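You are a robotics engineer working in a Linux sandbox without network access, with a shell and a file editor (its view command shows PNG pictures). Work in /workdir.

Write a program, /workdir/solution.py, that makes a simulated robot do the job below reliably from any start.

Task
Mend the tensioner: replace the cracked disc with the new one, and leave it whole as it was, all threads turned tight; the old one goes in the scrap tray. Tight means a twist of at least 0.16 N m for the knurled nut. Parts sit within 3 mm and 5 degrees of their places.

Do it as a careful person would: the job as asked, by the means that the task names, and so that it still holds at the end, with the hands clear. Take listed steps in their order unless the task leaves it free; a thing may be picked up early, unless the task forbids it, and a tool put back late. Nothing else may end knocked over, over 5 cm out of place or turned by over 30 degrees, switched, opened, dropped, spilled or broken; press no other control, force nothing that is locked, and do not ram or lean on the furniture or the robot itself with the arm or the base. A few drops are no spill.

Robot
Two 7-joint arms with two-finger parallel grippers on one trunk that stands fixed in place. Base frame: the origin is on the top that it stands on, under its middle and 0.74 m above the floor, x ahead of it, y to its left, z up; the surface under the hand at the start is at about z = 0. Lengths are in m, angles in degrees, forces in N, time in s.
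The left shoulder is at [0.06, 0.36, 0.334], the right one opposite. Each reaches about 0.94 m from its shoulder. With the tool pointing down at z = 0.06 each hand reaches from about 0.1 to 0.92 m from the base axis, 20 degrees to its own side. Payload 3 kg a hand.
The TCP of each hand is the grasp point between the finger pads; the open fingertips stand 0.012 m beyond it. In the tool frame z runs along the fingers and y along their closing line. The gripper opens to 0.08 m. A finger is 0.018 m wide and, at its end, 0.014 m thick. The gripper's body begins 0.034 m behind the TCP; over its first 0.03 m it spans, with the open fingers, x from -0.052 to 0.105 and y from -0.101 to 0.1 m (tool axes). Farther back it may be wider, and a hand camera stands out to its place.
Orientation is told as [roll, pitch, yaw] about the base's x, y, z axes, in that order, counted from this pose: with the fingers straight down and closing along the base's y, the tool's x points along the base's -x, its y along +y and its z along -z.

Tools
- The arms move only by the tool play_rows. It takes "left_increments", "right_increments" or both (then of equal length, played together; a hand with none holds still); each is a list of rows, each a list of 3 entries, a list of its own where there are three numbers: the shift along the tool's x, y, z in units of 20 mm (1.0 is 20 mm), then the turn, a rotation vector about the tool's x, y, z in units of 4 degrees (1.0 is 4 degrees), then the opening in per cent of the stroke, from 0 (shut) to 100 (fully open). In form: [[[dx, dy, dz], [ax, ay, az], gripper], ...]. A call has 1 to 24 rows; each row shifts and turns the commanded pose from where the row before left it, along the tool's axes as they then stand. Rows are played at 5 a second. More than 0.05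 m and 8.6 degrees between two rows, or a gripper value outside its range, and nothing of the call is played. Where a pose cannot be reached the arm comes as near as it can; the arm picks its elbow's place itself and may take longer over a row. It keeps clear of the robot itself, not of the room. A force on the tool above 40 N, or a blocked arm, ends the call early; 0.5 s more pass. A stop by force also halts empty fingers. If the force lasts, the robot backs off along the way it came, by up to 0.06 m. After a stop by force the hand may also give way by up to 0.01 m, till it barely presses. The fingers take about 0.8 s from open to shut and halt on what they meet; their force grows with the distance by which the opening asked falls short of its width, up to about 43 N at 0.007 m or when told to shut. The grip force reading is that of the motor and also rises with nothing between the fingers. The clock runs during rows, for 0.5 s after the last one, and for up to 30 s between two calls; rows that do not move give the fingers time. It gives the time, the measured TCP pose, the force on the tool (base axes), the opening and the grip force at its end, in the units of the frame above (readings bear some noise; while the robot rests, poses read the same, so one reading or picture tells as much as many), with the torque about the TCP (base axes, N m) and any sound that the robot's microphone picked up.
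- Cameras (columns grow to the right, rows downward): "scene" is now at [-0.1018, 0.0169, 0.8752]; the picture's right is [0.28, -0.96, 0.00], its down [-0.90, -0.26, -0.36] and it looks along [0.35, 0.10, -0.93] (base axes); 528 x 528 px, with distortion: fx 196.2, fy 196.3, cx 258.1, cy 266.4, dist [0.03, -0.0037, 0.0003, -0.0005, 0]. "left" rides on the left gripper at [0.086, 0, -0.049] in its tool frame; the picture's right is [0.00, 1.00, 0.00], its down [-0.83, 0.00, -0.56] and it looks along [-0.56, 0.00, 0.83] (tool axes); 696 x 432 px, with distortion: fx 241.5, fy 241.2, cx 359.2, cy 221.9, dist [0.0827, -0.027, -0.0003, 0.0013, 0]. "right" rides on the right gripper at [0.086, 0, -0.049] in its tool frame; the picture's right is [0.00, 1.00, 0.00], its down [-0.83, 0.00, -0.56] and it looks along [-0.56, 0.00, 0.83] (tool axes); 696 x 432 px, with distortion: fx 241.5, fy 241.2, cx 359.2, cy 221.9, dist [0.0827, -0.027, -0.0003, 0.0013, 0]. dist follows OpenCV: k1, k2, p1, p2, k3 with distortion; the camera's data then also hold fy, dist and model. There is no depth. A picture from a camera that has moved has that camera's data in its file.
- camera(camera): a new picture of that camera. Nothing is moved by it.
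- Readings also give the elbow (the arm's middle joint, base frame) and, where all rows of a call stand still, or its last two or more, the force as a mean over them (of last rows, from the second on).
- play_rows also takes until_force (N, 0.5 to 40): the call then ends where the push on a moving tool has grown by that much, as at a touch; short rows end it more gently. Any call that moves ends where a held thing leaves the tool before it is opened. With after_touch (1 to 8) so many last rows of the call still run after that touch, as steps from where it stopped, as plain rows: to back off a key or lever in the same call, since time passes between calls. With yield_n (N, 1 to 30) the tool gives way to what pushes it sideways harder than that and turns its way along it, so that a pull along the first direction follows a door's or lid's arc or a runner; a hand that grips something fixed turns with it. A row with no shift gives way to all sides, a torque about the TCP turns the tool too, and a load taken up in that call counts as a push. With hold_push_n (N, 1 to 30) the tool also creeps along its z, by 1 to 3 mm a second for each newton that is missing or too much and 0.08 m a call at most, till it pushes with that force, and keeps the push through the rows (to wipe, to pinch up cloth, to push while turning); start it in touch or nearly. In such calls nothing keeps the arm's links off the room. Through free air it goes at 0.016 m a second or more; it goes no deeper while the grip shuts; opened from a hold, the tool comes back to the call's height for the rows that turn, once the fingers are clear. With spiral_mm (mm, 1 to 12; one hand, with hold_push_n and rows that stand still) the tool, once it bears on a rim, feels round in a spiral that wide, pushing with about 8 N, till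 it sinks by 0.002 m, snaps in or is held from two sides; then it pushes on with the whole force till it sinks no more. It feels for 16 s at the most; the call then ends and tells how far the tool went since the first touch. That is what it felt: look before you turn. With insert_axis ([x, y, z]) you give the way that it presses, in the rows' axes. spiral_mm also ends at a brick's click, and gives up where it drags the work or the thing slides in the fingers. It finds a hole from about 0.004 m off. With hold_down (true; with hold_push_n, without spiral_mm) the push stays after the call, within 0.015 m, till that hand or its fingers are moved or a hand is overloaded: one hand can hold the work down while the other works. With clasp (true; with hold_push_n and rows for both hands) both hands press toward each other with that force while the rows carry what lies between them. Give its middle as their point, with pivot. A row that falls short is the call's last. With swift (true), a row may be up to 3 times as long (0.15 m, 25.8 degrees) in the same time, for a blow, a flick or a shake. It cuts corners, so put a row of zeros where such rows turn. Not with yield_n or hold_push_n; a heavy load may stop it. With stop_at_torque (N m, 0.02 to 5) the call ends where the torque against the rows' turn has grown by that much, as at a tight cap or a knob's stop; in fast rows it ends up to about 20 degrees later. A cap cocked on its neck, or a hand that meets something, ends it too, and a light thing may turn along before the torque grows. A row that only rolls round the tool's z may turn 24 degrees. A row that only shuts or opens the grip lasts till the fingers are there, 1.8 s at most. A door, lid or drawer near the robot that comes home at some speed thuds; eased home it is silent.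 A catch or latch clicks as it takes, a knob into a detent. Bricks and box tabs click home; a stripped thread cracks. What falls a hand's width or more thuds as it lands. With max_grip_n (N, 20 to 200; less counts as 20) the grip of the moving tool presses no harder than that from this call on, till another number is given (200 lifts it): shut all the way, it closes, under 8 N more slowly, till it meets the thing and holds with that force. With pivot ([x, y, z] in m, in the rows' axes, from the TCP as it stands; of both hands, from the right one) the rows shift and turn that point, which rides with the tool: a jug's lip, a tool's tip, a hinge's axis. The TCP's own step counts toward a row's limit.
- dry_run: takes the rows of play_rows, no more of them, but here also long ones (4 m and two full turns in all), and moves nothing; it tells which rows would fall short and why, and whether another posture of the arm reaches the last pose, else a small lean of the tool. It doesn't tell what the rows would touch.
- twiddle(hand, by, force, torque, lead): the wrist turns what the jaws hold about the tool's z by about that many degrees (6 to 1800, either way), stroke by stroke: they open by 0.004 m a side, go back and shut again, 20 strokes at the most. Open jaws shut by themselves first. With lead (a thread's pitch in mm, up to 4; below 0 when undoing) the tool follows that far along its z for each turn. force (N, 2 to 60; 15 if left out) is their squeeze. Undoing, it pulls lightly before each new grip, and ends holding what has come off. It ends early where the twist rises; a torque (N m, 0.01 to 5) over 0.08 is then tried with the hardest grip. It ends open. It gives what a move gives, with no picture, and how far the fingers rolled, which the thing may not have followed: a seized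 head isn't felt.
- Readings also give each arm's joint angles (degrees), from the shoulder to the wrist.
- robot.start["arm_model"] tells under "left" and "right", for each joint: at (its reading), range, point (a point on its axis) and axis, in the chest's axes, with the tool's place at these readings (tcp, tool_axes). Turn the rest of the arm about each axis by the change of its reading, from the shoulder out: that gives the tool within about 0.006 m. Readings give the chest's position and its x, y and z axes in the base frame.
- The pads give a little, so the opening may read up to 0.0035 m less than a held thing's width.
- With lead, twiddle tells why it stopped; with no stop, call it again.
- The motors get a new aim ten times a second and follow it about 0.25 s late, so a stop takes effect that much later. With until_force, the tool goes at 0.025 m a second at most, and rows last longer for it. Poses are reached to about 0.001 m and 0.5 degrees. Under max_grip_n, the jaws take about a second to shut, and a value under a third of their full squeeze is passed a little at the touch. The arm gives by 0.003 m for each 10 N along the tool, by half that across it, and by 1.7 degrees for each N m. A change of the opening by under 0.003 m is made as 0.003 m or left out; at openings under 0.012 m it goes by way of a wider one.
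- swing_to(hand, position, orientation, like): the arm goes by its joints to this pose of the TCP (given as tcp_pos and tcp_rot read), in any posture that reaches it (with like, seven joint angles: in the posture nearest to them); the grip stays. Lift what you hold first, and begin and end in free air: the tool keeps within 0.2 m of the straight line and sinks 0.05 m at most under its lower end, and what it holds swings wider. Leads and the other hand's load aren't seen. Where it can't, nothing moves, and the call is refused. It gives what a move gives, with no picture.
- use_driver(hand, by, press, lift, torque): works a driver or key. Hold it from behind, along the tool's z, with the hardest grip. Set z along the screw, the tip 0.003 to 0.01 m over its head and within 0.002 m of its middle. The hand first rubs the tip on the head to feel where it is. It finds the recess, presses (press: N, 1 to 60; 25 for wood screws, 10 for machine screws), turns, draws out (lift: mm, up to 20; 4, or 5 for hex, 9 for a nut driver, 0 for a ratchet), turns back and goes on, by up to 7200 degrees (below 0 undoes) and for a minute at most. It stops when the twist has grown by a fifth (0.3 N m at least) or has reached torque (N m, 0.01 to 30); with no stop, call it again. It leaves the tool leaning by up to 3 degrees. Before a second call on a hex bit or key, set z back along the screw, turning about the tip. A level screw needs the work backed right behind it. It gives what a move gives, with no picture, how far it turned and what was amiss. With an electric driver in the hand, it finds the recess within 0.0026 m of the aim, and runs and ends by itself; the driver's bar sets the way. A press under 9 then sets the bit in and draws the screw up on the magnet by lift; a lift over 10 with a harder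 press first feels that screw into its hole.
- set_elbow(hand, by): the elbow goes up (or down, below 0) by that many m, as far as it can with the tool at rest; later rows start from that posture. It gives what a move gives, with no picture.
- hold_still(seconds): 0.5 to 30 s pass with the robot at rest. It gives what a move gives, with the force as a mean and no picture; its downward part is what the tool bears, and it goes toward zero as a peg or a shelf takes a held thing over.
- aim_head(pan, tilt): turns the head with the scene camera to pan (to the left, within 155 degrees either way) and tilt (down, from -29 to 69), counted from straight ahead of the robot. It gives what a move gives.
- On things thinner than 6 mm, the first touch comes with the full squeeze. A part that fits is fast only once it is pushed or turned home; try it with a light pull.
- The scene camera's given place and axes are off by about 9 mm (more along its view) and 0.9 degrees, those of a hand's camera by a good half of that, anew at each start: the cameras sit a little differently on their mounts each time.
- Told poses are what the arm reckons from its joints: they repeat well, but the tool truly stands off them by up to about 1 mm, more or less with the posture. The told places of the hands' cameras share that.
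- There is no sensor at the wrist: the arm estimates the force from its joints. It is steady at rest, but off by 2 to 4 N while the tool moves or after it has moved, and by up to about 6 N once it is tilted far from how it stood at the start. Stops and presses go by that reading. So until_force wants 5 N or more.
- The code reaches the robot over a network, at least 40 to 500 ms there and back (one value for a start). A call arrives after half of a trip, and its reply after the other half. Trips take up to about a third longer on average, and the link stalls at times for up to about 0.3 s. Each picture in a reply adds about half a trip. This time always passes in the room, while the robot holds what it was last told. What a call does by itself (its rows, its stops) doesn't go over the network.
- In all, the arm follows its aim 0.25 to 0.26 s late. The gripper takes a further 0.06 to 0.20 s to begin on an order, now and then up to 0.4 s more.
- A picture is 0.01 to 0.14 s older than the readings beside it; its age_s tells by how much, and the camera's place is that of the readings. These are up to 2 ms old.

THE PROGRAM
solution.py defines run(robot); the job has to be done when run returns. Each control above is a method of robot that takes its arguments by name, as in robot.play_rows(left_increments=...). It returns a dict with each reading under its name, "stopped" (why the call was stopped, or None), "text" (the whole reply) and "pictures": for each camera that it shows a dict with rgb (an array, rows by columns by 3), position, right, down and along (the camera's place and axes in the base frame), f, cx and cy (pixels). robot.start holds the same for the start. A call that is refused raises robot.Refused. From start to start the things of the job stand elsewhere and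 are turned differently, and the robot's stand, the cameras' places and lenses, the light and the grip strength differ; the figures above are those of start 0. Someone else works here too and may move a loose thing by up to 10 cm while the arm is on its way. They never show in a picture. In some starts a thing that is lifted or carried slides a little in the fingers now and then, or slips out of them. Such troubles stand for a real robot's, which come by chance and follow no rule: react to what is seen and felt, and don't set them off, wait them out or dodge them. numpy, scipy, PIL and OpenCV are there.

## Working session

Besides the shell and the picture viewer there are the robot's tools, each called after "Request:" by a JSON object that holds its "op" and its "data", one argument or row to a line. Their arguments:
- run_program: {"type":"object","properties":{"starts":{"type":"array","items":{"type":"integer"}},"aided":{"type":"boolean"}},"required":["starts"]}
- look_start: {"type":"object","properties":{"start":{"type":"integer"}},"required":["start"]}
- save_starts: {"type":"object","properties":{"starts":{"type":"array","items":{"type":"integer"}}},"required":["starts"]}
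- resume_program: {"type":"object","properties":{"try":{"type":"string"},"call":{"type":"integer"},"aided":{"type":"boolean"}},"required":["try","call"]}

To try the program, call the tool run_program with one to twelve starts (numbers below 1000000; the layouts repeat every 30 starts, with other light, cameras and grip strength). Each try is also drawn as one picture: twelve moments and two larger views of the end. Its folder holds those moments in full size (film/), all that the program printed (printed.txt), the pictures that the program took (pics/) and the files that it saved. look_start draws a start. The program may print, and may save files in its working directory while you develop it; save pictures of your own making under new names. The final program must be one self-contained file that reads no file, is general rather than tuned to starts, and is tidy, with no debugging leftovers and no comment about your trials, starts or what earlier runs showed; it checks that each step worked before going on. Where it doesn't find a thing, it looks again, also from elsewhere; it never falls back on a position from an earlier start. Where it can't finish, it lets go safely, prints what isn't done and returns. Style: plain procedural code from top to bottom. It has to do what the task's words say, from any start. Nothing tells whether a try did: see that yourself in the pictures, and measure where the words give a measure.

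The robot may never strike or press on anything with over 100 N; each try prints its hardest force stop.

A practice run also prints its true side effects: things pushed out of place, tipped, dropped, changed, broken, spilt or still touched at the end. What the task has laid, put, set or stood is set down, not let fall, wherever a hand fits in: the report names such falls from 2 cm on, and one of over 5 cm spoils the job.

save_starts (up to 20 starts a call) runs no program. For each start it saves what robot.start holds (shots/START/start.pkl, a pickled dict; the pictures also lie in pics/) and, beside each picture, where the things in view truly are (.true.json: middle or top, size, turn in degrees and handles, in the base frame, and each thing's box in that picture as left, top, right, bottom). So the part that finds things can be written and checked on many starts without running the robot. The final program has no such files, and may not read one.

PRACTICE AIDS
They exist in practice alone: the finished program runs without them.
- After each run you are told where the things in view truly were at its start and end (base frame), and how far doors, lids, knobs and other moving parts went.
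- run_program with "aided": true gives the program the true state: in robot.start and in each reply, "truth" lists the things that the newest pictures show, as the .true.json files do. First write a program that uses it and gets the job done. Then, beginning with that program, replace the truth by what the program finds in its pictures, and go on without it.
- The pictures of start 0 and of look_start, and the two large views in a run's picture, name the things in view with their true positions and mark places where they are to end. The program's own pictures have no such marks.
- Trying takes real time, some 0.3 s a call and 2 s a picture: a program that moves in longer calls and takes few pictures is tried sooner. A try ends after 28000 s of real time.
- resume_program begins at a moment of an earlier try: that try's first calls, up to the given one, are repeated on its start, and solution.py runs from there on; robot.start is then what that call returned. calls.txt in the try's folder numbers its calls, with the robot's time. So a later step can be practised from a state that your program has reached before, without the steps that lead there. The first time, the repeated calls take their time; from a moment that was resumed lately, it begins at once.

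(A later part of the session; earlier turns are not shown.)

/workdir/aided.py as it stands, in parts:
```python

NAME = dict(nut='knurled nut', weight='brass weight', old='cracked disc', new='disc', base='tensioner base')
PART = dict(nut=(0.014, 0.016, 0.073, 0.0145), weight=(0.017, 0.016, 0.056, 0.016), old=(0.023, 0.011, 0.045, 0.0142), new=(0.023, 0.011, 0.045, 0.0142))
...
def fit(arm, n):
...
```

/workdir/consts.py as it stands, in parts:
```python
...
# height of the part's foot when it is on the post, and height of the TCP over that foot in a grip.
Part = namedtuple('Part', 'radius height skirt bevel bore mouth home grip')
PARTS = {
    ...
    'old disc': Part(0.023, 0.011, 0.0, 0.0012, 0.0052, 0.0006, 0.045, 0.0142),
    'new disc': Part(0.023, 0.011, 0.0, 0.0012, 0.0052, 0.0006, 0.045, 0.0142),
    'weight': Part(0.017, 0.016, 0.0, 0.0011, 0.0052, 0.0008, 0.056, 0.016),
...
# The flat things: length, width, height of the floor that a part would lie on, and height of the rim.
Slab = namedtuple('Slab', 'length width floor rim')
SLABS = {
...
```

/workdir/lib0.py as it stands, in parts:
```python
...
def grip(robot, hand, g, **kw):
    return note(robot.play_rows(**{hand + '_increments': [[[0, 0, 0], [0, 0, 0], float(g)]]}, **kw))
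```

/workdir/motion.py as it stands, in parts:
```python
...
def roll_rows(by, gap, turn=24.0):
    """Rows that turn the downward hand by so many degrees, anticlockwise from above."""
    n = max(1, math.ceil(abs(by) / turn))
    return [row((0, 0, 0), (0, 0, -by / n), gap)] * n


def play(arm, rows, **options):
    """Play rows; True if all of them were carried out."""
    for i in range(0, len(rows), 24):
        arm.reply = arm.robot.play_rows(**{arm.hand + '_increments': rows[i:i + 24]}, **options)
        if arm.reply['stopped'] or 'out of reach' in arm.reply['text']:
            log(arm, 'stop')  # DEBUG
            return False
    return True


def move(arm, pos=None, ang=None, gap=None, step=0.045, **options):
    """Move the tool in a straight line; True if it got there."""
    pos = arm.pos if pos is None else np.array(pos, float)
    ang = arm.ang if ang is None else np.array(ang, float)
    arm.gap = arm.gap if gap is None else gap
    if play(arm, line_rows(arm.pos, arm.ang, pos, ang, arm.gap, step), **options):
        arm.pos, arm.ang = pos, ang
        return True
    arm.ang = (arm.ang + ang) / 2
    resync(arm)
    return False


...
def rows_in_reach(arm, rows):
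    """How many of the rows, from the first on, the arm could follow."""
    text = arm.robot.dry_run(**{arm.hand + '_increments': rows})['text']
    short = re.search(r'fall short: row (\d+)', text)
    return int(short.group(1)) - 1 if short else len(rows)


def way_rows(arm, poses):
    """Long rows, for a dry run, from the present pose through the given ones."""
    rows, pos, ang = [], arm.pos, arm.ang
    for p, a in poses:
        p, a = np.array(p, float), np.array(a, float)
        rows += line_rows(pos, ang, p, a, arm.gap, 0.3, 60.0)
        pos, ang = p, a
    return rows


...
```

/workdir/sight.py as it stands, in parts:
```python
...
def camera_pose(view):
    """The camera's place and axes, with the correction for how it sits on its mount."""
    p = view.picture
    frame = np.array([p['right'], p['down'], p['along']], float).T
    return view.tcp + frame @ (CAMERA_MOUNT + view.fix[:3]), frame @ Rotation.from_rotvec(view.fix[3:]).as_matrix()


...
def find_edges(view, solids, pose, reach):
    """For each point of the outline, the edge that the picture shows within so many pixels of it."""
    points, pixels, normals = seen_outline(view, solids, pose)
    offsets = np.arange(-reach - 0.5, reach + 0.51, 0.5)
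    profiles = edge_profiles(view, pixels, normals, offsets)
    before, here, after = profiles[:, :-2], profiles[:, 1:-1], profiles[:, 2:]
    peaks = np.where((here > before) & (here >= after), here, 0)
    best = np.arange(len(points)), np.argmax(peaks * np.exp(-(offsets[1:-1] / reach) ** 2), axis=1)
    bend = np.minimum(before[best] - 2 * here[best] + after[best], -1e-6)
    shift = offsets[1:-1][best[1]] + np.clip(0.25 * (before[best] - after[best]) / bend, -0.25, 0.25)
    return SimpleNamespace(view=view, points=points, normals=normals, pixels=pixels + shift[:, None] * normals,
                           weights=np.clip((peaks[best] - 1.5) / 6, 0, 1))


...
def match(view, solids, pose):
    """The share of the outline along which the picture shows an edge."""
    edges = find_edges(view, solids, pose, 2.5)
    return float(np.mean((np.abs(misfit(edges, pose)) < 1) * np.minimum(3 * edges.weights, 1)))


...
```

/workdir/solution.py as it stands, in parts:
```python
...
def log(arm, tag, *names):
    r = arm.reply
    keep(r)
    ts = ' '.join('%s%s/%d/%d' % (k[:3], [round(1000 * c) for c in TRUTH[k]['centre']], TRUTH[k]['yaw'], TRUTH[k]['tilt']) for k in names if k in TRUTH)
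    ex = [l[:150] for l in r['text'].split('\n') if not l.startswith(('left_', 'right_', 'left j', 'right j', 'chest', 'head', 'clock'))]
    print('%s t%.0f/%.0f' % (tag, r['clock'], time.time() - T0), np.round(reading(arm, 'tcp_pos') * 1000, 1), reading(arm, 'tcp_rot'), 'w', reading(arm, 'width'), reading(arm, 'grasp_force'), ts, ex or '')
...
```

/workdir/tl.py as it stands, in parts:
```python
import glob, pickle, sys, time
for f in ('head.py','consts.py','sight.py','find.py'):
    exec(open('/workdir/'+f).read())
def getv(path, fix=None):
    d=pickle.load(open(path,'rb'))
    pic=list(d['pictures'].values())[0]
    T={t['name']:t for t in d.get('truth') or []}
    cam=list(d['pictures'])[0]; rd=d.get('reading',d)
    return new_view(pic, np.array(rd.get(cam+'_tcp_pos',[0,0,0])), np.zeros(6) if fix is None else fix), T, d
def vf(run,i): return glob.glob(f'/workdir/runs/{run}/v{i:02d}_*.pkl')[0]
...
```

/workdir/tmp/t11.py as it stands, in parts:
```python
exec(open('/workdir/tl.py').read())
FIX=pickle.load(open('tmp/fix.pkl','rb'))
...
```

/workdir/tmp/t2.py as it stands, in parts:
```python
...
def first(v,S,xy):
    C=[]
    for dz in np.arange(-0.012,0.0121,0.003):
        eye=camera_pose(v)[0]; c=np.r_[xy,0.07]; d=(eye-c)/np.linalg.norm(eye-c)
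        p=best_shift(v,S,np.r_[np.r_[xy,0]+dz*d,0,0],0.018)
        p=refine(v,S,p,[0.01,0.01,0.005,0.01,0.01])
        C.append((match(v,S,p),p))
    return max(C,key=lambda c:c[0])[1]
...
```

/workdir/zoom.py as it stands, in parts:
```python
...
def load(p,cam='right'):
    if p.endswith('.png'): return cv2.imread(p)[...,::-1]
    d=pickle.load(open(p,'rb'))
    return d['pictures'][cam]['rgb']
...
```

```bash
cd /workdir && mkdir -p old && cp aided.py motion.py sight.py find.py consts.py head.py old/ && cat > main.py <<'E'
"""Mend the yarn tensioner: take off the nut and the weight, scrap the cracked disc, and build it up with the new one.

Everything is found with the hand cameras. Each is first calibrated on the tensioner itself; after that the round parts
are measured by fitting their outlines to the edges in the picture, afresh before every grip and every insertion.
"""
import math
import re
from collections import namedtuple
from types import SimpleNamespace

import cv2
import numpy as np
from scipy.optimize import least_squares
from scipy.spatial.transform import Rotation

# The round parts: outer radius, height, height at which the outer rim begins, its bevel, radius of the bore,
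# the bore's bevel, height of the part's foot when it is home on the post, and height of the TCP over the foot in a grip.
Part = namedtuple('Part', 'radius height skirt bevel bore mouth home grip')
DISC = Part(0.023, 0.011, 0.0, 0.0012, 0.0052, 0.0006, 0.045, 0.0145)
PARTS = {
    'seat': DISC._replace(bevel=0.0015, home=0.034),
    'cracked disc': DISC,
    'new disc': DISC,
    'weight': Part(0.017, 0.016, 0.0, 0.0011, 0.0052, 0.0008, 0.056, 0.016),
    'nut': Part(0.0139, 0.016, 0.005, 0.001, 0.0043, 0.0, 0.073, 0.0145),
}
SHAFT_RADIUS, SHAFT_TOP, THREAD_RADIUS, POST_TOP = 0.00475, 0.073, 0.004, 0.087
THREAD_START = 0.0805  # height of the nut's foot when it rests on the thread without being screwed on
PITCH = 0.00125

# The flat things: length, width, height of the floor that a part would lie on, and height of the rim.
Slab = namedtuple('Slab', 'length width floor rim')
SLABS = {
    'base': Slab(0.14, 0.09, 0.015, 0.015),
    'board': Slab(0.17, 0.17, 0.008, 0.008),
    'tray': Slab(0.127, 0.107, 0.004, 0.025),
}
LEAFLET_LEAN = 0.56  # how far it leans back for each metre of height

UP = np.array([0.0, 0.0, 1.0])
CAMERA_MOUNT = np.array([0.0, -0.0436, -0.0889])  # from the TCP, in the camera's own axes
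MAP_STEP = 0.002
CARRY_HEIGHT = 0.125
SURVEY_PLACES = [(0.28, 0.0, 0.35), (0.22, 0.13, 0.3), (0.22, -0.13, 0.3), (0.34, 0.0, 0.33)]
SURVEY_PITCH = 22.0

# How far a fit may move a pose: x, y, z and the tilts about x and y.
SIDEWAYS = (0.01, 0.01, 0, 0, 0)
UPRIGHT = (0.01, 0.01, 0.005, 0, 0)
ANY_WAY = (0.01, 0.01, 0.005, 0.06, 0.06)
GOOD_MATCH = 0.55


class Trouble(Exception):
    """A step can't be finished."""


class Slipped(Exception):
    """The part in the fingers has left them."""


# ---------------------------------------------------------------- moving an arm

def axes(angles):
    return Rotation.from_euler('xyz', angles, degrees=True).as_matrix() @ np.diag([-1.0, 1.0, -1.0])


def at(xy, z):
    return np.array([xy[0], xy[1], z], float)


def apart(a, b):
    """The distance between two places, seen from above."""
    return math.hypot(a[0] - b[0], a[1] - b[1])


def reading(arm, name):
    return np.array(arm.reply[arm.hand + '_' + name], float)


def follow_reading(arm, share=1.0):
    """Draw the pose that the arm is thought to be told toward the measured one, keeping count of the wrist's turn."""
    arm.pos = arm.pos + share * (reading(arm, 'tcp_pos') - arm.pos)
    arm.ang = arm.ang + share * ((reading(arm, 'tcp_rot') - arm.ang + 180) % 360 - 180)


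def new_arm(robot, hand):
    side = 1 if hand == 'left' else -1
    arm = SimpleNamespace(robot=robot, hand=hand, side=side, shoulder=np.array([0.06, 0.36 * side]), reply=robot.start,
                          pos=np.zeros(3), ang=np.zeros(3), gap=0.08, held=None, fix=np.zeros(6), table=None)
    follow_reading(arm)
    return arm


def grips(arm, name):
    return abs(reading(arm, 'width') - 2 * PARTS[name].radius + 0.001) < 0.0035


def receive(arm, reply):
    arm.reply = reply
    if arm.held and not grips(arm, arm.held):
        note(arm, 'SLIPPED ' + arm.held)  # DEBUG
        arm.held = None
        follow_reading(arm)
        raise Slipped()


def row(gap, shift=(0, 0, 0), turn=(0, 0, 0)):
    return [[float(v) / 0.02 for v in shift], [float(v) / 4 for v in turn], float(gap) / 0.0008]


def line_rows(pos0, ang0, pos1, ang1, gap, step, turn):
    n = max(1, math.ceil(np.linalg.norm(pos1 - pos0) / step), math.ceil(np.linalg.norm(ang1 - ang0) / turn))
    frames = [axes(ang0 + (ang1 - ang0) * i / n) for i in range(n + 1)]
    return [row(gap, a.T @ (pos1 - pos0) / n, Rotation.from_matrix(a.T @ b).as_rotvec(degrees=True))
            for a, b in zip(frames, frames[1:])]


def roll_rows(by, gap, turn=24.0):
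    """Rows that turn the downward hand by so many degrees, anticlockwise from above."""
    n = max(1, math.ceil(abs(by) / turn - 1e-6))
    return [row(gap, turn=(0, 0, -by / n))] * n


def play(arm, rows, pos, ang, **options):
    """Play rows that end at this pose; True if all of them were carried out."""
    arm.ang = (arm.ang + ang) / 2
    for i in range(0, len(rows), 24):
        receive(arm, arm.robot.play_rows(**{arm.hand + '_increments': rows[i:i + 24]}, **options))
        if arm.reply['stopped'] or 'out of reach' in arm.reply['text']:
            note(arm, 'stop')  # DEBUG
            follow_reading(arm)
            return False
    arm.pos, arm.ang = pos, ang
    return True


def move(arm, pos, ang=None, step=0.045, **options):
    """Move the tool in a straight line; True if it got there."""
    pos, ang = np.array(pos, float), np.array(arm.ang if ang is None else ang, float)
    return play(arm, line_rows(arm.pos, arm.ang, pos, ang, arm.gap, step, 8.0), pos, ang, **options)


def feel(arm, pos, step=0.002):
    """Move slowly and stop at a touch; True if nothing was in the way."""
    return move(arm, pos, step=step, until_force=6)


def roll_to(arm, yaw):
    return play(arm, roll_rows(yaw - arm.ang[2], arm.gap), arm.pos, at(arm.ang, yaw))


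def set_gap(arm, gap):
    arm.gap = gap
    play(arm, [row(gap)], arm.pos, arm.ang)


def rise(arm, z=CARRY_HEIGHT, step=0.03):
    return arm.pos[2] > z - 0.003 or move(arm, at(arm.pos, z), step=step)


def rest(arm):
    receive(arm, arm.robot.hold_still(seconds=0.5))
    follow_reading(arm, 0.5)


def settle(arm, pos):
    """Creep up on a nearby place till the arm reads that it is there."""
    for _ in range(4):
        if np.linalg.norm(reading(arm, 'tcp_pos') - pos) < 0.0005:
            break
        move(arm, pos, step=0.01)
        follow_reading(arm, 0.7)


def way_rows(arm, poses):
    """Long rows, for a dry run, from the present pose through the given ones."""
    rows, pos, ang = [], arm.pos, arm.ang
    for p, a in poses:
        p, a = np.array(p, float), np.array(a, float)
        rows += line_rows(pos, ang, p, a, arm.gap, 0.15, 30.0)
        pos, ang = p, a
    return rows


def rows_in_reach(arm, rows):
    """How many of the rows, from the first on, the arm could follow."""
    short = re.search(r'fall short: row (\d+)', arm.robot.dry_run(**{arm.hand + '_increments': rows})['text'])
    return int(short.group(1)) - 1 if short else len(rows)


def can_reach(arm, poses):
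    rows = way_rows(arm, poses)
    return rows_in_reach(arm, rows) == len(rows)


def wrist_range(arm):
    """The least and the greatest yaw, 240 degrees apart at most, between which the hand can turn where it is."""
    low, high = [arm.ang[2] + way * 10 * max(rows_in_reach(arm, roll_rows(way * 240, arm.gap, 10)) - 1, 0) for way in (-1, 1)]
    half = min(120, (high - low) / 2)
    if half < 30:
        raise Trouble('the wrist has no room to turn over the tensioner')
    middle = np.clip(-arm.side * 60, low + half, high - half)
    return middle - half, middle + half


def stow(arm):
    rise(arm, 0.35, 0.045)
    move(arm, (0.42, arm.side * 0.56, 0.35), (0, 0, 0))


# ---------------------------------------------------------------- measuring round parts in pictures

def look(arm):
    rest(arm)
    picture = arm.robot.camera(camera=arm.hand)['pictures'][arm.hand]
    dump(arm, picture)  # DEBUG
    return SimpleNamespace(picture=picture, tcp=reading(arm, 'tcp_pos'), fix=arm.fix,
                           rgb=cv2.GaussianBlur(picture['rgb'].astype(np.float32), (0, 0), 0.7))


def camera_pose(view):
    """The camera's place and axes, with the correction for how it sits on its mount."""
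    frame = np.array([view.picture[axis] for axis in ('right', 'down', 'along')], float).T
    return view.tcp + frame @ (CAMERA_MOUNT + view.fix[:3]), frame @ Rotation.from_rotvec(view.fix[3:]).as_matrix()


def project(view, points):
    lens = view.picture
    eye, frame = camera_pose(view)
    local = (points - eye) @ frame
    depth = np.maximum(local[..., 2], 1e-3)
    x, y = local[..., 0] / depth, local[..., 1] / depth
    k1, k2, p1, p2, k3 = lens['dist']
    r2 = np.minimum(x * x + y * y, 3.2)
    bulge = 1 + r2 * (k1 + r2 * (k2 + r2 * k3))
    return np.stack([lens['f'] * (x * bulge + 2 * p1 * x * y + p2 * (r2 + 2 * x * x)) + lens['cx'],
                     lens['fy'] * (y * bulge + p1 * (r2 + 2 * y * y) + 2 * p2 * x * y) + lens['cy']], -1)


def sample(view, pixels):
    """The colours at a table of pixels; NaN outside the picture."""
    return cv2.remap(view.rgb, np.clip(pixels, -9, 9999).astype(np.float32), None, cv2.INTER_LINEAR, borderValue=[np.nan] * 4)


def solid(name, foot=0.0, bore_shows=True):
    """A part as (radius, bottom, top, bevel, radius of the bore, the bore's bevel)."""
    part = PARTS[name]
    return part.radius, foot + part.skirt, foot + part.height, part.bevel, part.bore * bore_shows, part.mouth


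def stack(name, foot):
    """The solids of the post with what belongs under this part, and the part at that height unless it is None."""
    feet = [(lower, PARTS[lower].home) for lower in ('seat', 'new disc', 'weight') if PARTS[lower].home < PARTS[name].home]
    feet += [] if foot is None else [(name, foot)]
    solids = [solid(part, z, z + PARTS[part].height > POST_TOP) for part, z in feet]
    for radius, top in ((SHAFT_RADIUS, SHAFT_TOP), (THREAD_RADIUS, POST_TOP)):
        if top > solids[-1][2] + 0.003:
            solids.append((radius, solids[-1][2], top, 0.0005, 0, 0))
    return solids


def own_outline(eye, radius, bottom, top, bevel, bore, mouth):
    """Points and tangents of the edges that the eye sees of one round solid on the z axis."""
    points, tangents = [], []
    rims = [([(radius - bevel, top), (radius, top - bevel), (radius, bottom + bevel), (radius - bevel, bottom)], np.argmax)]
    rims += [([(bore + mouth, top), (bore, top - mouth)], np.argmin)] if bore else []
    for corners, outermost in rims:
        corners = np.array(corners)
        angle = np.linspace(0, 2 * np.pi, int(np.clip(2400 * corners[1, 0], 20, 48)), endpoint=False)
        out = np.c_[np.cos(angle), np.sin(angle), 0 * angle]
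        rim = corners[outermost((corners[:, 0] - (out @ eye)[:, None]) / (eye[2] - corners[:, 1]), axis=1)]
        points.append(out * rim[:, :1] + UP * rim[:, 1:])
        tangents.append(np.cross(UP, out))
    distance = math.hypot(eye[0], eye[1])
    if distance > 2 * radius:
        heights = np.arange(bottom + bevel + 0.001, top - bevel, 0.003)
        for side in (-1, 1):
            angle = math.atan2(eye[1], eye[0]) + side * math.acos(radius / distance)
            points.append(radius * np.array([math.cos(angle), math.sin(angle), 0]) + UP * heights[:, None])
            tangents.append(np.tile(UP, (len(heights), 1)))
    return np.vstack(points), np.vstack(tangents)


def outline(eye, solids):
    """The same for solids that are listed from the bottom up, less what the upper ones hide of the lower."""
    outlines = []
    for i, one in enumerate(solids):
        points, tangents = own_outline(eye, *one)
        rays = (eye - points)[:, :2] / (eye[2] - points[:, 2:])
        nearest = -(points[:, :2] * rays).sum(1) / (rays ** 2).sum(1)
        seen = np.ones(len(points), bool)
        for radius, bottom, top, *_ in solids[i + 1:]:
            climb = np.clip(nearest, bottom - points[:, 2], top - points[:, 2])
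            seen &= np.linalg.norm(points[:, :2] + rays * climb[:, None], axis=1) > radius + 0.0005
        outlines.append((points[seen], tangents[seen]))
    return [np.vstack(column) for column in zip(*outlines)]


def upright(foot):
    """A pose is the place of a thing's foot followed by its tilts about x and y."""
    return np.r_[foot, 0.0, 0.0]


def tilt(pose):
    return Rotation.from_rotvec(at(pose[3:], 0))


def placed(points, pose):
    return tilt(pose).apply(points) + pose[:3]


def seen_outline(view, solids, pose):
    """The outline's points in the thing's own axes, their pixels, and the outline's normals in the picture."""
    points, tangents = outline(tilt(pose).inv().apply(camera_pose(view)[0] - pose[:3]), solids)
    pixels = project(view, placed(points, pose))
    along = project(view, placed(points + 1e-4 * tangents, pose)) - pixels
    return points, pixels, along[:, ::-1] * [1, -1] / (np.linalg.norm(along, axis=1, keepdims=True) + 1e-9)


def find_edges(view, solids, pose, reach):
    """For each point of the outline, the edge that the picture shows within so many pixels of it."""
    points, pixels, normals = seen_outline(view, solids, pose)
    offsets = np.arange(-reach - 0.5, reach + 0.51, 0.5)
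    across = normals[:, None]
    lines = [pixels[:, None] + offsets[:, None] * across + k * across[..., ::-1] * [1, -1] for k in (-1, 0, 1)]
    steps = np.mean([sample(view, line + across / 2) - sample(view, line - across / 2) for line in lines], axis=0)
    sharpness = np.nan_to_num(np.linalg.norm(steps, axis=2))
    before, here, after = sharpness[:, :-2], sharpness[:, 1:-1], sharpness[:, 2:]
    peaks = np.where((here > before) & (here >= after), here, 0)
    best = np.arange(len(points)), np.argmax(peaks * np.exp(-(offsets[1:-1] / reach) ** 2), axis=1)
    bend = np.minimum(before[best] - 2 * here[best] + after[best], -1e-6)
    shift = offsets[1:-1][best[1]] + np.clip(0.25 * (before[best] - after[best]) / bend, -0.25, 0.25)
    return SimpleNamespace(view=view, points=points, normals=normals, pixels=pixels + shift[:, None] * normals,
                           weights=np.clip((peaks[best] - 1.5) / 6, 0, 1))


def misfit(edges, pose):
    return ((project(edges.view, placed(edges.points, pose)) - edges.pixels) * edges.normals).sum(1)


def match(view, solids, pose):
    """The share of the outline along which the picture shows an edge."""
    edges = find_edges(view, solids, pose, 2.5)
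    return float(np.mean((np.abs(misfit(edges, pose)) < 1) * np.minimum(3 * edges.weights, 1)))


def refine(view, solids, pose, slack):
    """Fit the pose to the edges near the outline."""
    slack, change = np.array(slack, float), np.zeros(5)
    for reach in (4, 3, 2):
        edges = find_edges(view, solids, pose + change * slack, reach)
        change = least_squares(lambda c: np.r_[misfit(edges, pose + c * slack) * edges.weights, 0.5 * c],
                               change, loss='soft_l1', f_scale=0.4, max_nfev=12).x
    return pose + change * slack


def best_shift(view, solids, pose, reach):
    """Slide the outline sideways, by up to reach, to where it lies on the most edges."""
    points, _, normals = seen_outline(view, solids, pose)
    steps = np.arange(-reach, reach + 1e-6, 0.001)
    shifts = np.array([(x, y, 0) for x in steps for y in steps])
    pixels = project(view, placed(points, pose) + shifts[:, None])
    sharpness = np.nan_to_num(np.linalg.norm(sample(view, pixels + normals) - sample(view, pixels - normals), axis=2))
    return pose + upright(shifts[np.argmax((sharpness / (sharpness + 20)).mean(1))])


def search(view, solids, foot, reach, slack, depth=0.0):
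    """The best match and its pose, within reach sideways and within depth along the line of sight."""
    sight = camera_pose(view)[0] - foot - UP * solids[-1][1]
    starts = [upright(foot + d * sight / np.linalg.norm(sight)) for d in np.arange(-depth, depth + 1e-6, 0.003)]
    poses = [refine(view, solids, best_shift(view, solids, start, reach), slack) for start in starts]
    return max(((match(view, solids, pose), pose) for pose in poses), key=lambda fit: fit[0])


def fit_mount(views, solids, poses):
    """The correction of the camera's mount under which all views agree on one place of the thing, and that place."""
    scale = np.array([0.005] * 3 + [0.01] * 3 + [0.005] * 2)
    values = np.r_[views[0].fix, np.mean(poses, axis=0)[:2]] / scale

    def adopt(trial):
        for view in views:
            view.fix = (trial * scale)[:6]
        return upright(at((trial * scale)[6:], 0))

    def errors(trial):
        pose = adopt(trial)
        return np.concatenate([misfit(edges, pose) * edges.weights for edges in found] + [0.5 * trial[:6]])

    for reach in (3, 2.5, 2):
        found = [find_edges(view, solids, pose, reach) for view, pose in zip(views, poses)]
        values = least_squares(errors, values, loss='soft_l1', f_scale=0.4).x
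        poses = [adopt(values)] * len(views)
    return views[0].fix, poses[0]


# ---------------------------------------------------------------- finding things on the table

def top_view(view, z, step):
    """A grid over the table at height z, and the logarithm of the colours seen there."""
    grid = np.stack(np.meshgrid(np.arange(0.03, 0.72, step), np.arange(-0.56, 0.56, step), [z], indexing='ij'), -1)[:, :, 0]
    return grid, np.log(sample(view, project(view, grid)) + 6)


def table_colour(view):
    grid, colours = top_view(view, 0.0, 0.008)
    return np.nanmedian(colours[(grid[..., 0] < 0.41) & (np.abs(grid[..., 1]) < 0.4)], axis=0)


def tints(colours, table):
    """How much redder and how much yellower than the table these colours are."""
    colours = np.nan_to_num(colours - table)
    return colours[..., 0] - colours[..., 1], colours[..., 1] - colours[..., 2]


def ramp(values, low, high):
    return np.clip((values - low) / (high - low), 0, 1).astype(np.float32)


def slab_axes(angle):
    return np.array([[math.cos(angle), math.sin(angle)], [-math.sin(angle), math.cos(angle)]])


def outside(name, place, points):
    """How far points lie outside the flat thing at (x, y, angle); below zero, inside it."""
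    local = np.abs((np.asarray(points)[..., :2] - place[:2]) @ slab_axes(place[2]).T)
    return (local - np.array(SLABS[name][:2]) / 2).max(-1)


def find_slab(view, table, name):
    """The place (x, y, angle) of the red base, the wooden board or the tray's rim with bare table round it, or None."""
    grid, colours = top_view(view, SLABS[name].rim, MAP_STEP)
    red, yellow = tints(colours, table)
    unwanted = ramp(red + yellow, 0.07, 0.15)
    if name == 'base':
        wanted, band, margin = ramp(red, 0.15, 0.45) * ramp(yellow, 0.35, 0.2), (-0.02, 0), (0.002, 0.02)
    elif name == 'board':
        wanted, band, margin = ramp(yellow, 0.1, 0.25) * (red < 0.45), (-0.04, 0), (0.002, 0.02)
    else:
        sharp = ramp(np.nan_to_num(np.hypot(*np.gradient(colours.mean(2)))), 0.02, 0.12)
        wanted, band, margin = sharp * ramp(red + yellow, 0.4, 0.2), (-0.004, 0.003), (0.014, 0.024)
        unwanted = np.maximum(unwanted, sharp)
    offsets = np.stack(np.meshgrid(*[np.arange(-75, 76) * MAP_STEP] * 2, indexing='ij'), -1)

    def best_at(angle):
        distance = outside(name, np.array([0, 0, angle]), offsets)
        on, around = [(low < distance) & (distance < high) for low, high in (band, margin)]
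        score = cv2.filter2D(wanted, -1, on / on.sum()) - cv2.filter2D(unwanted, -1, around / around.sum())
        cell = np.unravel_index(np.argmax(score), score.shape)
        return float(score[cell]), (*grid[cell][:2], angle)

    rough = max(best_at(angle) for angle in np.radians(np.arange(0, 180, 6)))[1][2]
    score, place = max(best_at(rough + change) for change in np.radians(np.arange(-4, 5)))
    print('   slab', name, '%.2f' % score, np.round(place, 3))  # DEBUG
    return np.array(place) if score > 0.35 else None


def find_walls(view, table, slabs):
    """Points (x, y, radius, top) on the leaflet and on whatever else is large, coloured and none of the flat things."""
    grid, colours = top_view(view, 0.0, MAP_STEP)
    wall = sum(tints(cv2.GaussianBlur(colours, (0, 0), 1), table)) > 0.1
    for name, place in slabs.items():
        wall &= outside(name, place, grid) > 0.014
    wall = cv2.morphologyEx(wall.astype(np.uint8), cv2.MORPH_CLOSE, np.ones((5, 5)))
    wall = cv2.morphologyEx(wall, cv2.MORPH_OPEN, np.ones((29, 29))) > 0
    top = np.minimum(0.02 + np.cumsum(wall, axis=0) * MAP_STEP / LEAFLET_LEAN, 0.28)
    return np.dstack([grid[..., :2], np.full(wall.shape, 0.008), top])[::6, ::6][wall[::6, ::6]]


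def find_bores(view):
    """Points, a part's height over the table, that are darker than a ring all round them; the darkest first."""
    grid, colours = top_view(view, 0.016, 0.001)
    grey = cv2.blur(np.nan_to_num(colours.mean(2), nan=0.0), (4, 4))
    ring = cv2.circle(np.zeros((19, 19), np.uint8), (9, 9), 9, 1)
    depth = np.where(grey > 1, cv2.erode(grey, ring) - grey, 0)
    peaks = (depth > 0.08) & (depth == cv2.dilate(depth, np.ones((15, 15))))
    return grid[peaks][np.argsort(-depth[peaks])]


def has_colour(view, table, name, pose):
    """Whether the top face is brass for the weight, yellowed and ringed for the cracked disc, and else plain."""
    angle = np.linspace(0, 2 * np.pi, 24, endpoint=False)
    rings = [placed(np.c_[r * np.cos(angle), r * np.sin(angle), np.full(24, PARTS[name].height)], pose)
             for r in np.array([0.48, 0.66, 0.84]) * PARTS[name].radius]
    inner, middle, outer = np.median(np.log(np.nan_to_num(sample(view, project(view, np.array(rings)))) + 6), axis=1)
    red, yellow = tints(outer, table)
    wear = yellow + (inner + outer - 2 * middle)[2] / 2
    if name == 'weight':
        return yellow > 0.35
    if name == 'cracked disc':
        return yellow < 0.35 and wear > 0.16
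    return red < 0.2 and yellow < 0.16 and (name == 'nut' or wear <= 0.16)


def floor_at(job, xy):
    return max([0.0] + [SLABS[name].floor for name, place in job.slabs.items() if outside(name, place, xy) < 0.002])


def find_part(job, view, name):
    """The foot of a part that lies loose anywhere in the view, or None."""
    eye = camera_pose(view)[0]
    spots = [spot for spot in find_bores(view) if not (np.linalg.norm(job.walls[:, :2] - spot[:2], axis=1) < 0.01).any()]
    best, found = GOOD_MATCH, None
    for spot in spots[:20]:
        floor = floor_at(job, spot)
        foot = at(eye + (spot - eye) * (eye[2] - floor - PARTS[name].height) / (eye[2] - spot[2]), floor)
        fits = {other: search(view, [solid(other)], foot, 0.002, SIDEWAYS) for other in (name, 'nut', 'new disc')}
        score, pose = fits[name]
        if score > best and score >= max(fit[0] for fit in fits.values()) and has_colour(view, job.arm.table, name, pose):
            best, found = score, pose[:3]
    print('   find', name, len(spots), '%.2f' % best, found if found is None else np.round(found * 1000, 1))  # DEBUG
    return found


def read_post(job, view, name):
    """Measure the post anew. Tells whether it is there, and the height of the part's foot if that sits on it."""
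    feet = [None, *np.arange(PARTS[name].home, POST_TOP, 0.0015)]
    fits = [(*search(view, stack(name, foot), at(job.slabs['base'], 0), 0.01, SIDEWAYS), foot) for foot in feet]
    score, pose, foot = max(fits, key=lambda fit: fit[0])
    print('   post', name, '%.2f' % score, np.round(pose[:2] * 1000, 1), foot and round(foot, 4), 'bare %.2f home %.2f' % (fits[0][0], fits[1][0]))  # DEBUG
    if score < GOOD_MATCH:
        return False, None
    job.slabs['base'][:2] = pose[:2]
    if foot is not None:
        foot = refine(view, [solid(name, 0, name == 'nut')], upright(at(pose, foot)), (0, 0, 0.002, 0, 0))[2]
        print('      foot %.4f' % foot)  # DEBUG
    return True, foot


def read_grip(view, name):
    """The pose of the held part, or None if it sits too far askew to be made out."""
    score, pose = search(view, [solid(name)], view.tcp - UP * PARTS[name].grip, 0.005, ANY_WAY, 0.006)
    print('   grip', name, '%.2f' % score, np.round((pose[:3] - view.tcp) * 1000, 1), np.round(np.degrees(pose[3:]), 1))  # DEBUG
    return pose if score > GOOD_MATCH else None


def read_table(job, view):
    """Note where the flat things and the leaflet stand; returns the names of the flat things that the view shows."""
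    job.arm.table = table_colour(view)
    found = {name: find_slab(view, job.arm.table, name) for name in SLABS}
    found = {name: place for name, place in found.items() if place is not None}
    job.slabs.update(found)
    job.walls = find_walls(view, job.arm.table, job.slabs)
    return set(found)


def survey(job, wanted):
    """Look over the table from one high place after another till all these things are seen; returns the last view."""
    arm, missing = job.arm, set(wanted)
    for place in SURVEY_PLACES:
        rise(arm, 0.22)
        move(arm, place, (0, SURVEY_PITCH, 0))
        view = look(arm)
        missing -= read_table(job, view)
        for name in missing & set(PARTS):
            foot = find_part(job, view, name)
            if foot is not None:
                job.places[name] = foot
                missing.remove(name)
        if not missing:
            return view
    return None


def find_again(job, *names):
    view = survey(job, names)
    if view is None:
        raise Trouble('could not find the ' + ' and the '.join(names))
    return view


# ---------------------------------------------------------------- room for the hand

def obstacles(job, name, pos):
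    """What the hand has to miss when it goes to pos for this part, as (x, y, radius, top)."""
    def on(slab, points, radius, top):
        place = job.slabs.get(slab)
        return [] if place is None else [(*xy, radius, top) for xy in place[:2] + np.array(points) @ slab_axes(place[2])]

    def rim(slab):
        edge = [(a, b) for a in np.linspace(-0.5, 0.5, 17) for b in np.linspace(-0.5, 0.5, 17) if 0.5 in (abs(a), abs(b))]
        return on(slab, np.array(edge) * SLABS[slab][:2], 0.002, SLABS[slab].rim)

    things = rim('base') + rim('board') + rim('tray')
    things += on('base', [(0.06, 0), (-0.06, 0)], 0.008, 0.053)  # the yarn guides
    things += on('board', [(a, b) for a in (-0.042, 0.042) for b in (-0.042, 0.042)], 0.004, 0.016)  # its pegs
    if apart(pos, job.slabs['base']) > 0.01:
        things += on('base', [(0, 0)], 0.023, 0.056) + on('base', [(0, 0)], 0.014, POST_TOP)
    things += [(*foot[:2], PARTS[other].radius, foot[2] + PARTS[other].height)
               for other, foot in job.places.items() if other != name]
    return np.vstack([things, job.walls])


def clearance(things, pos, yaw, gap):
    """How freely the fingers and the gripper's body stand at this pose: 1 is ample, and below 0 they touch."""
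    x, y = np.transpose((things[:, :2] - pos[:2]) @ axes((0, 0, yaw))[:2, :2])

    def room(x0, x1, y0, y1, bottom):
        beside = np.hypot(np.maximum(np.maximum(x0 - x, x - x1), 0), np.maximum(np.maximum(y0 - abs(y), abs(y) - y1), 0))
        return np.maximum(beside - things[:, 2], 6 * (bottom - things[:, 3])).min()

    tips = pos[2] - 0.012
    finger_back = gap / 2 + 0.014 + 0.6 * np.clip(things[:, 3] - tips, 0, 0.046)
    return min(room(-0.009, 0.009, gap / 2 - 0.006, finger_back, tips) / 0.012,
               room(-0.052, 0.105, 0, 0.101, pos[2] + 0.034) / 0.03, 1.0)


def open_gap(name):
    return 2 * PARTS[name].radius + 0.012


def hover(job, name, foot):
    """Bring the hand over a place for the part's foot, turned so that it will have the most room down there."""
    arm, pos = job.arm, foot + UP * PARTS[name].grip
    things = obstacles(job, name, pos)
    rise(arm)
    yaws = -arm.side * np.arange(-30.0, 181, 10)
    for yaw in sorted(yaws, key=lambda yaw: abs(yaw) / 2000 - clearance(things, pos, yaw, open_gap(name))):
        way = [(at(pos, z), (0, 0, yaw)) for z in (np.clip(arm.pos[2], CARRY_HEIGHT, 0.3), CARRY_HEIGHT, pos[2])]
        if can_reach(arm, way) and move(arm, *way[0]) and (arm.pos[2] < CARRY_HEIGHT + 0.003 or move(arm, *way[1])):
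            note(arm, 'hover %s clear %.2f' % (name, clearance(things, pos, yaw, open_gap(name))))  # DEBUG
            return
    raise Trouble('the hand could not get over the place of the ' + name)


def use_arm(job, arm):
    if job.arm not in (None, arm):
        stow(job.arm)
    job.arm = arm


def choose_arm(job, start, end):
    """Change arms if the way between two places runs too near the working one's shoulder, or too far from it."""
    def ease(arm):
        spans = [apart(point, arm.shoulder) for point in np.linspace(start[:2], end[:2], 9)]
        return min(min(spans) - 0.32, 0.76 - max(spans))

    if ease(job.arm) < 0:
        use_arm(job, max(job.arms, key=ease))


def free_spot(job, name):
    """A place on the bare table, near the tensioner and handy for both arms, to put a part down."""
    things = obstacles(job, name, np.zeros(3))

    def cost(spot):
        room = min((np.linalg.norm(things[:, :2] - spot[:2], axis=1) - things[:, 2]).min(),
                   *[outside(slab, place, spot) for slab, place in job.slabs.items()])
        cramp = 1 - clearance(things, spot + UP * PARTS[name].grip, 0, open_gap(name))
        too_near = max(0.33 - min(apart(spot, arm.shoulder) for arm in job.arms), 0)
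        return apart(spot, job.slabs['base']) + 20 * max(0.055 - room, 0) + 0.3 * cramp + 5 * too_near

    return min((at((x, y), 0) for x in np.arange(0.14, 0.45, 0.015) for y in np.arange(-0.3, 0.3, 0.015)), key=cost)


# ---------------------------------------------------------------- the steps of the job

def calibrate(job):
    """Find how the working hand's camera sits on its mount, by viewing the whole tensioner from several sides."""
    arm, solids = job.arm, stack('nut', PARTS['nut'].home)
    for _ in range(4):
        overview = find_again(job, 'base', 'tray')
        post = at(job.slabs['base'], 0)
        hover(job, 'nut', at(post, PARTS['nut'].home))
        low, high = wrist_range(arm)
        views = []
        for yaw in (high, (low + high) / 2, low)[::-arm.side]:
            roll_to(arm, yaw)
            views.append(look(arm))
        roll_to(arm, np.clip(-arm.side * 60, low, high))
        move(arm, arm.pos + axes(arm.ang) @ (-0.05, 0.02, -0.02))
        views.append(look(arm))
        fix, pose = fit_mount(views, solids, [search(view, solids, post, 0.028, UPRIGHT, 0.015)[1] for view in views])
        print('   calibrated', arm.hand, np.round(fix[:3] * 1000, 1), np.round(np.degrees(fix[3:]), 2), np.round(pose[:2] * 1000, 1), [round(match(view, solids, pose), 2) for view in views])  # DEBUG
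        if min(match(view, solids, pose) for view in views) > GOOD_MATCH + 0.05:
            arm.fix = overview.fix = fix
            read_table(job, overview)
            job.slabs['base'][:2] = pose[:2]
            return
    raise Trouble('the tensioner could not be measured with the %s camera' % arm.hand)


def see_post(job, name):
    """Go over the post, wherever it stands now. Returns the view, and the height of the part's foot if it is on it."""
    for _ in range(5):
        post = at(job.slabs['base'], PARTS[name].home)
        if apart(job.arm.pos, post) > 0.004 or abs(job.arm.pos[2] - CARRY_HEIGHT) > 0.004:
            hover(job, name, post)
        view = look(job.arm)
        there, foot = read_post(job, view, name)
        if not there:
            find_again(job, 'base')
        elif apart(job.slabs['base'], post) < 0.004:
            return view, foot
    raise Trouble('the post could not be made out')


def locate(job, name, goal):
    """Bring a hand that can also reach the goal over the part, wherever that is now; returns the part's foot."""
    for _ in range(10):
        if name in job.on_post:
            choose_arm(job, job.slabs['base'], goal)
            foot = see_post(job, name)[1]
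            if foot is not None:
                return at(job.slabs['base'], foot)
            job.on_post.remove(name)
        elif name in job.places:
            guess = job.places.pop(name)
            choose_arm(job, guess, goal)
            hover(job, name, guess)
            foot = find_part(job, look(job.arm), name)
            if foot is not None:
                job.places[name] = foot
                if apart(foot, guess) < 0.006:
                    return foot
                if apart(foot, guess) > 0.025:
                    survey(job, [])
        elif survey(job, [name]) is None:
            job.on_post.add(name)
    raise Trouble('could not find the ' + name)


def close_on(arm, name):
    set_gap(arm, 2 * PARTS[name].radius - 0.007)
    rest(arm)
    arm.held = name if grips(arm, name) else None
    note(arm, 'closed on ' + name)  # DEBUG
    return arm.held is not None


def release(arm, name):
    arm.held = None
    set_gap(arm, open_gap(name) - 0.003)


def reach_for(arm, name, foot):
    """Lower the open fingers round a part; True if nothing was in the way."""
    pos = foot + UP * PARTS[name].grip
    set_gap(arm, open_gap(name))
    if not feel(arm, pos, 0.004):
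        return False
    settle(arm, pos)
    return True


def take_loose(job, name, foot):
    """Grip a part that lies loose, measuring it once more from just above; True if it is in the fingers."""
    arm, solids = job.arm, [solid(name)]
    set_gap(arm, open_gap(name))
    if not move(arm, foot + UP * (PARTS[name].grip + 0.035), step=0.025):
        return False
    view = look(arm)
    score, pose = search(view, solids, foot, 0.006, SIDEWAYS)
    perched_score, perched = search(view, solids, foot, 0.006, ANY_WAY, 0.012)
    print('   near', name, '%.2f %.2f' % (score, perched_score), np.round(pose[:3] * 1000, 1), np.round(perched[:3] * 1000, 1), np.round(np.degrees(perched[3:]), 1))  # DEBUG
    if perched_score > score + 0.1 and abs(perched[2] - foot[2]) > 0.004:
        score, pose = perched_score, perched
    if score < GOOD_MATCH:
        return False
    job.places[name] = pose[:3]
    move(arm, at(pose, arm.pos[2]))
    return reach_for(arm, name, pose[:3]) and close_on(arm, name)


def turn_nut(arm, foot, degrees):
    """Turn the nut by so many degrees, upward if above zero, in strokes of the wrist; it stays in the fingers."""
    low, high = wrist_range(arm)
    strokes = math.ceil(abs(degrees) / (high - low))
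    each = degrees / strokes
    start = low if degrees > 0 else high
    wide, push = open_gap('nut') - 0.003, 0.0 if degrees > 0 else 0.0012
    for i in range(strokes):
        z = min(foot + i * each / 360 * PITCH, THREAD_START) + PARTS['nut'].grip
        arm.gap = 0.0 if degrees > 0 and i == 0 else 2 * PARTS['nut'].radius - 0.005
        rows = [row(wide), row(wide, (0, 0, arm.pos[2] - z))] + roll_rows(start - arm.ang[2], wide)
        rows += [row(arm.gap), row(arm.gap, (0, 0, push))] + roll_rows(each, arm.gap)
        done = play(arm, rows, at(arm.pos, z - push), at(arm.ang, start + each))
        if i in (0, strokes - 1): note(arm, 'stroke %d of %d by %.0f' % (i, strokes, each))  # DEBUG
        if not done or not grips(arm, 'nut'):
            return False
    return True


def take_from_post(job, name, foot):
    """Grip a part on the post, unscrewing it if it is the nut, and draw it clear; True if it is in the fingers."""
    arm = job.arm
    if not reach_for(arm, name, foot):
        return False
    if name == 'nut' and not turn_nut(arm, foot[2], max(THREAD_START - foot[2], 0) / PITCH * 360 + 200):
        return False
    if not close_on(arm, name):
        return False
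    gripped_at = arm.pos
    if not feel(arm, gripped_at + UP * 0.008):
        move(arm, gripped_at)
        return False
    rise(arm, step=0.012)
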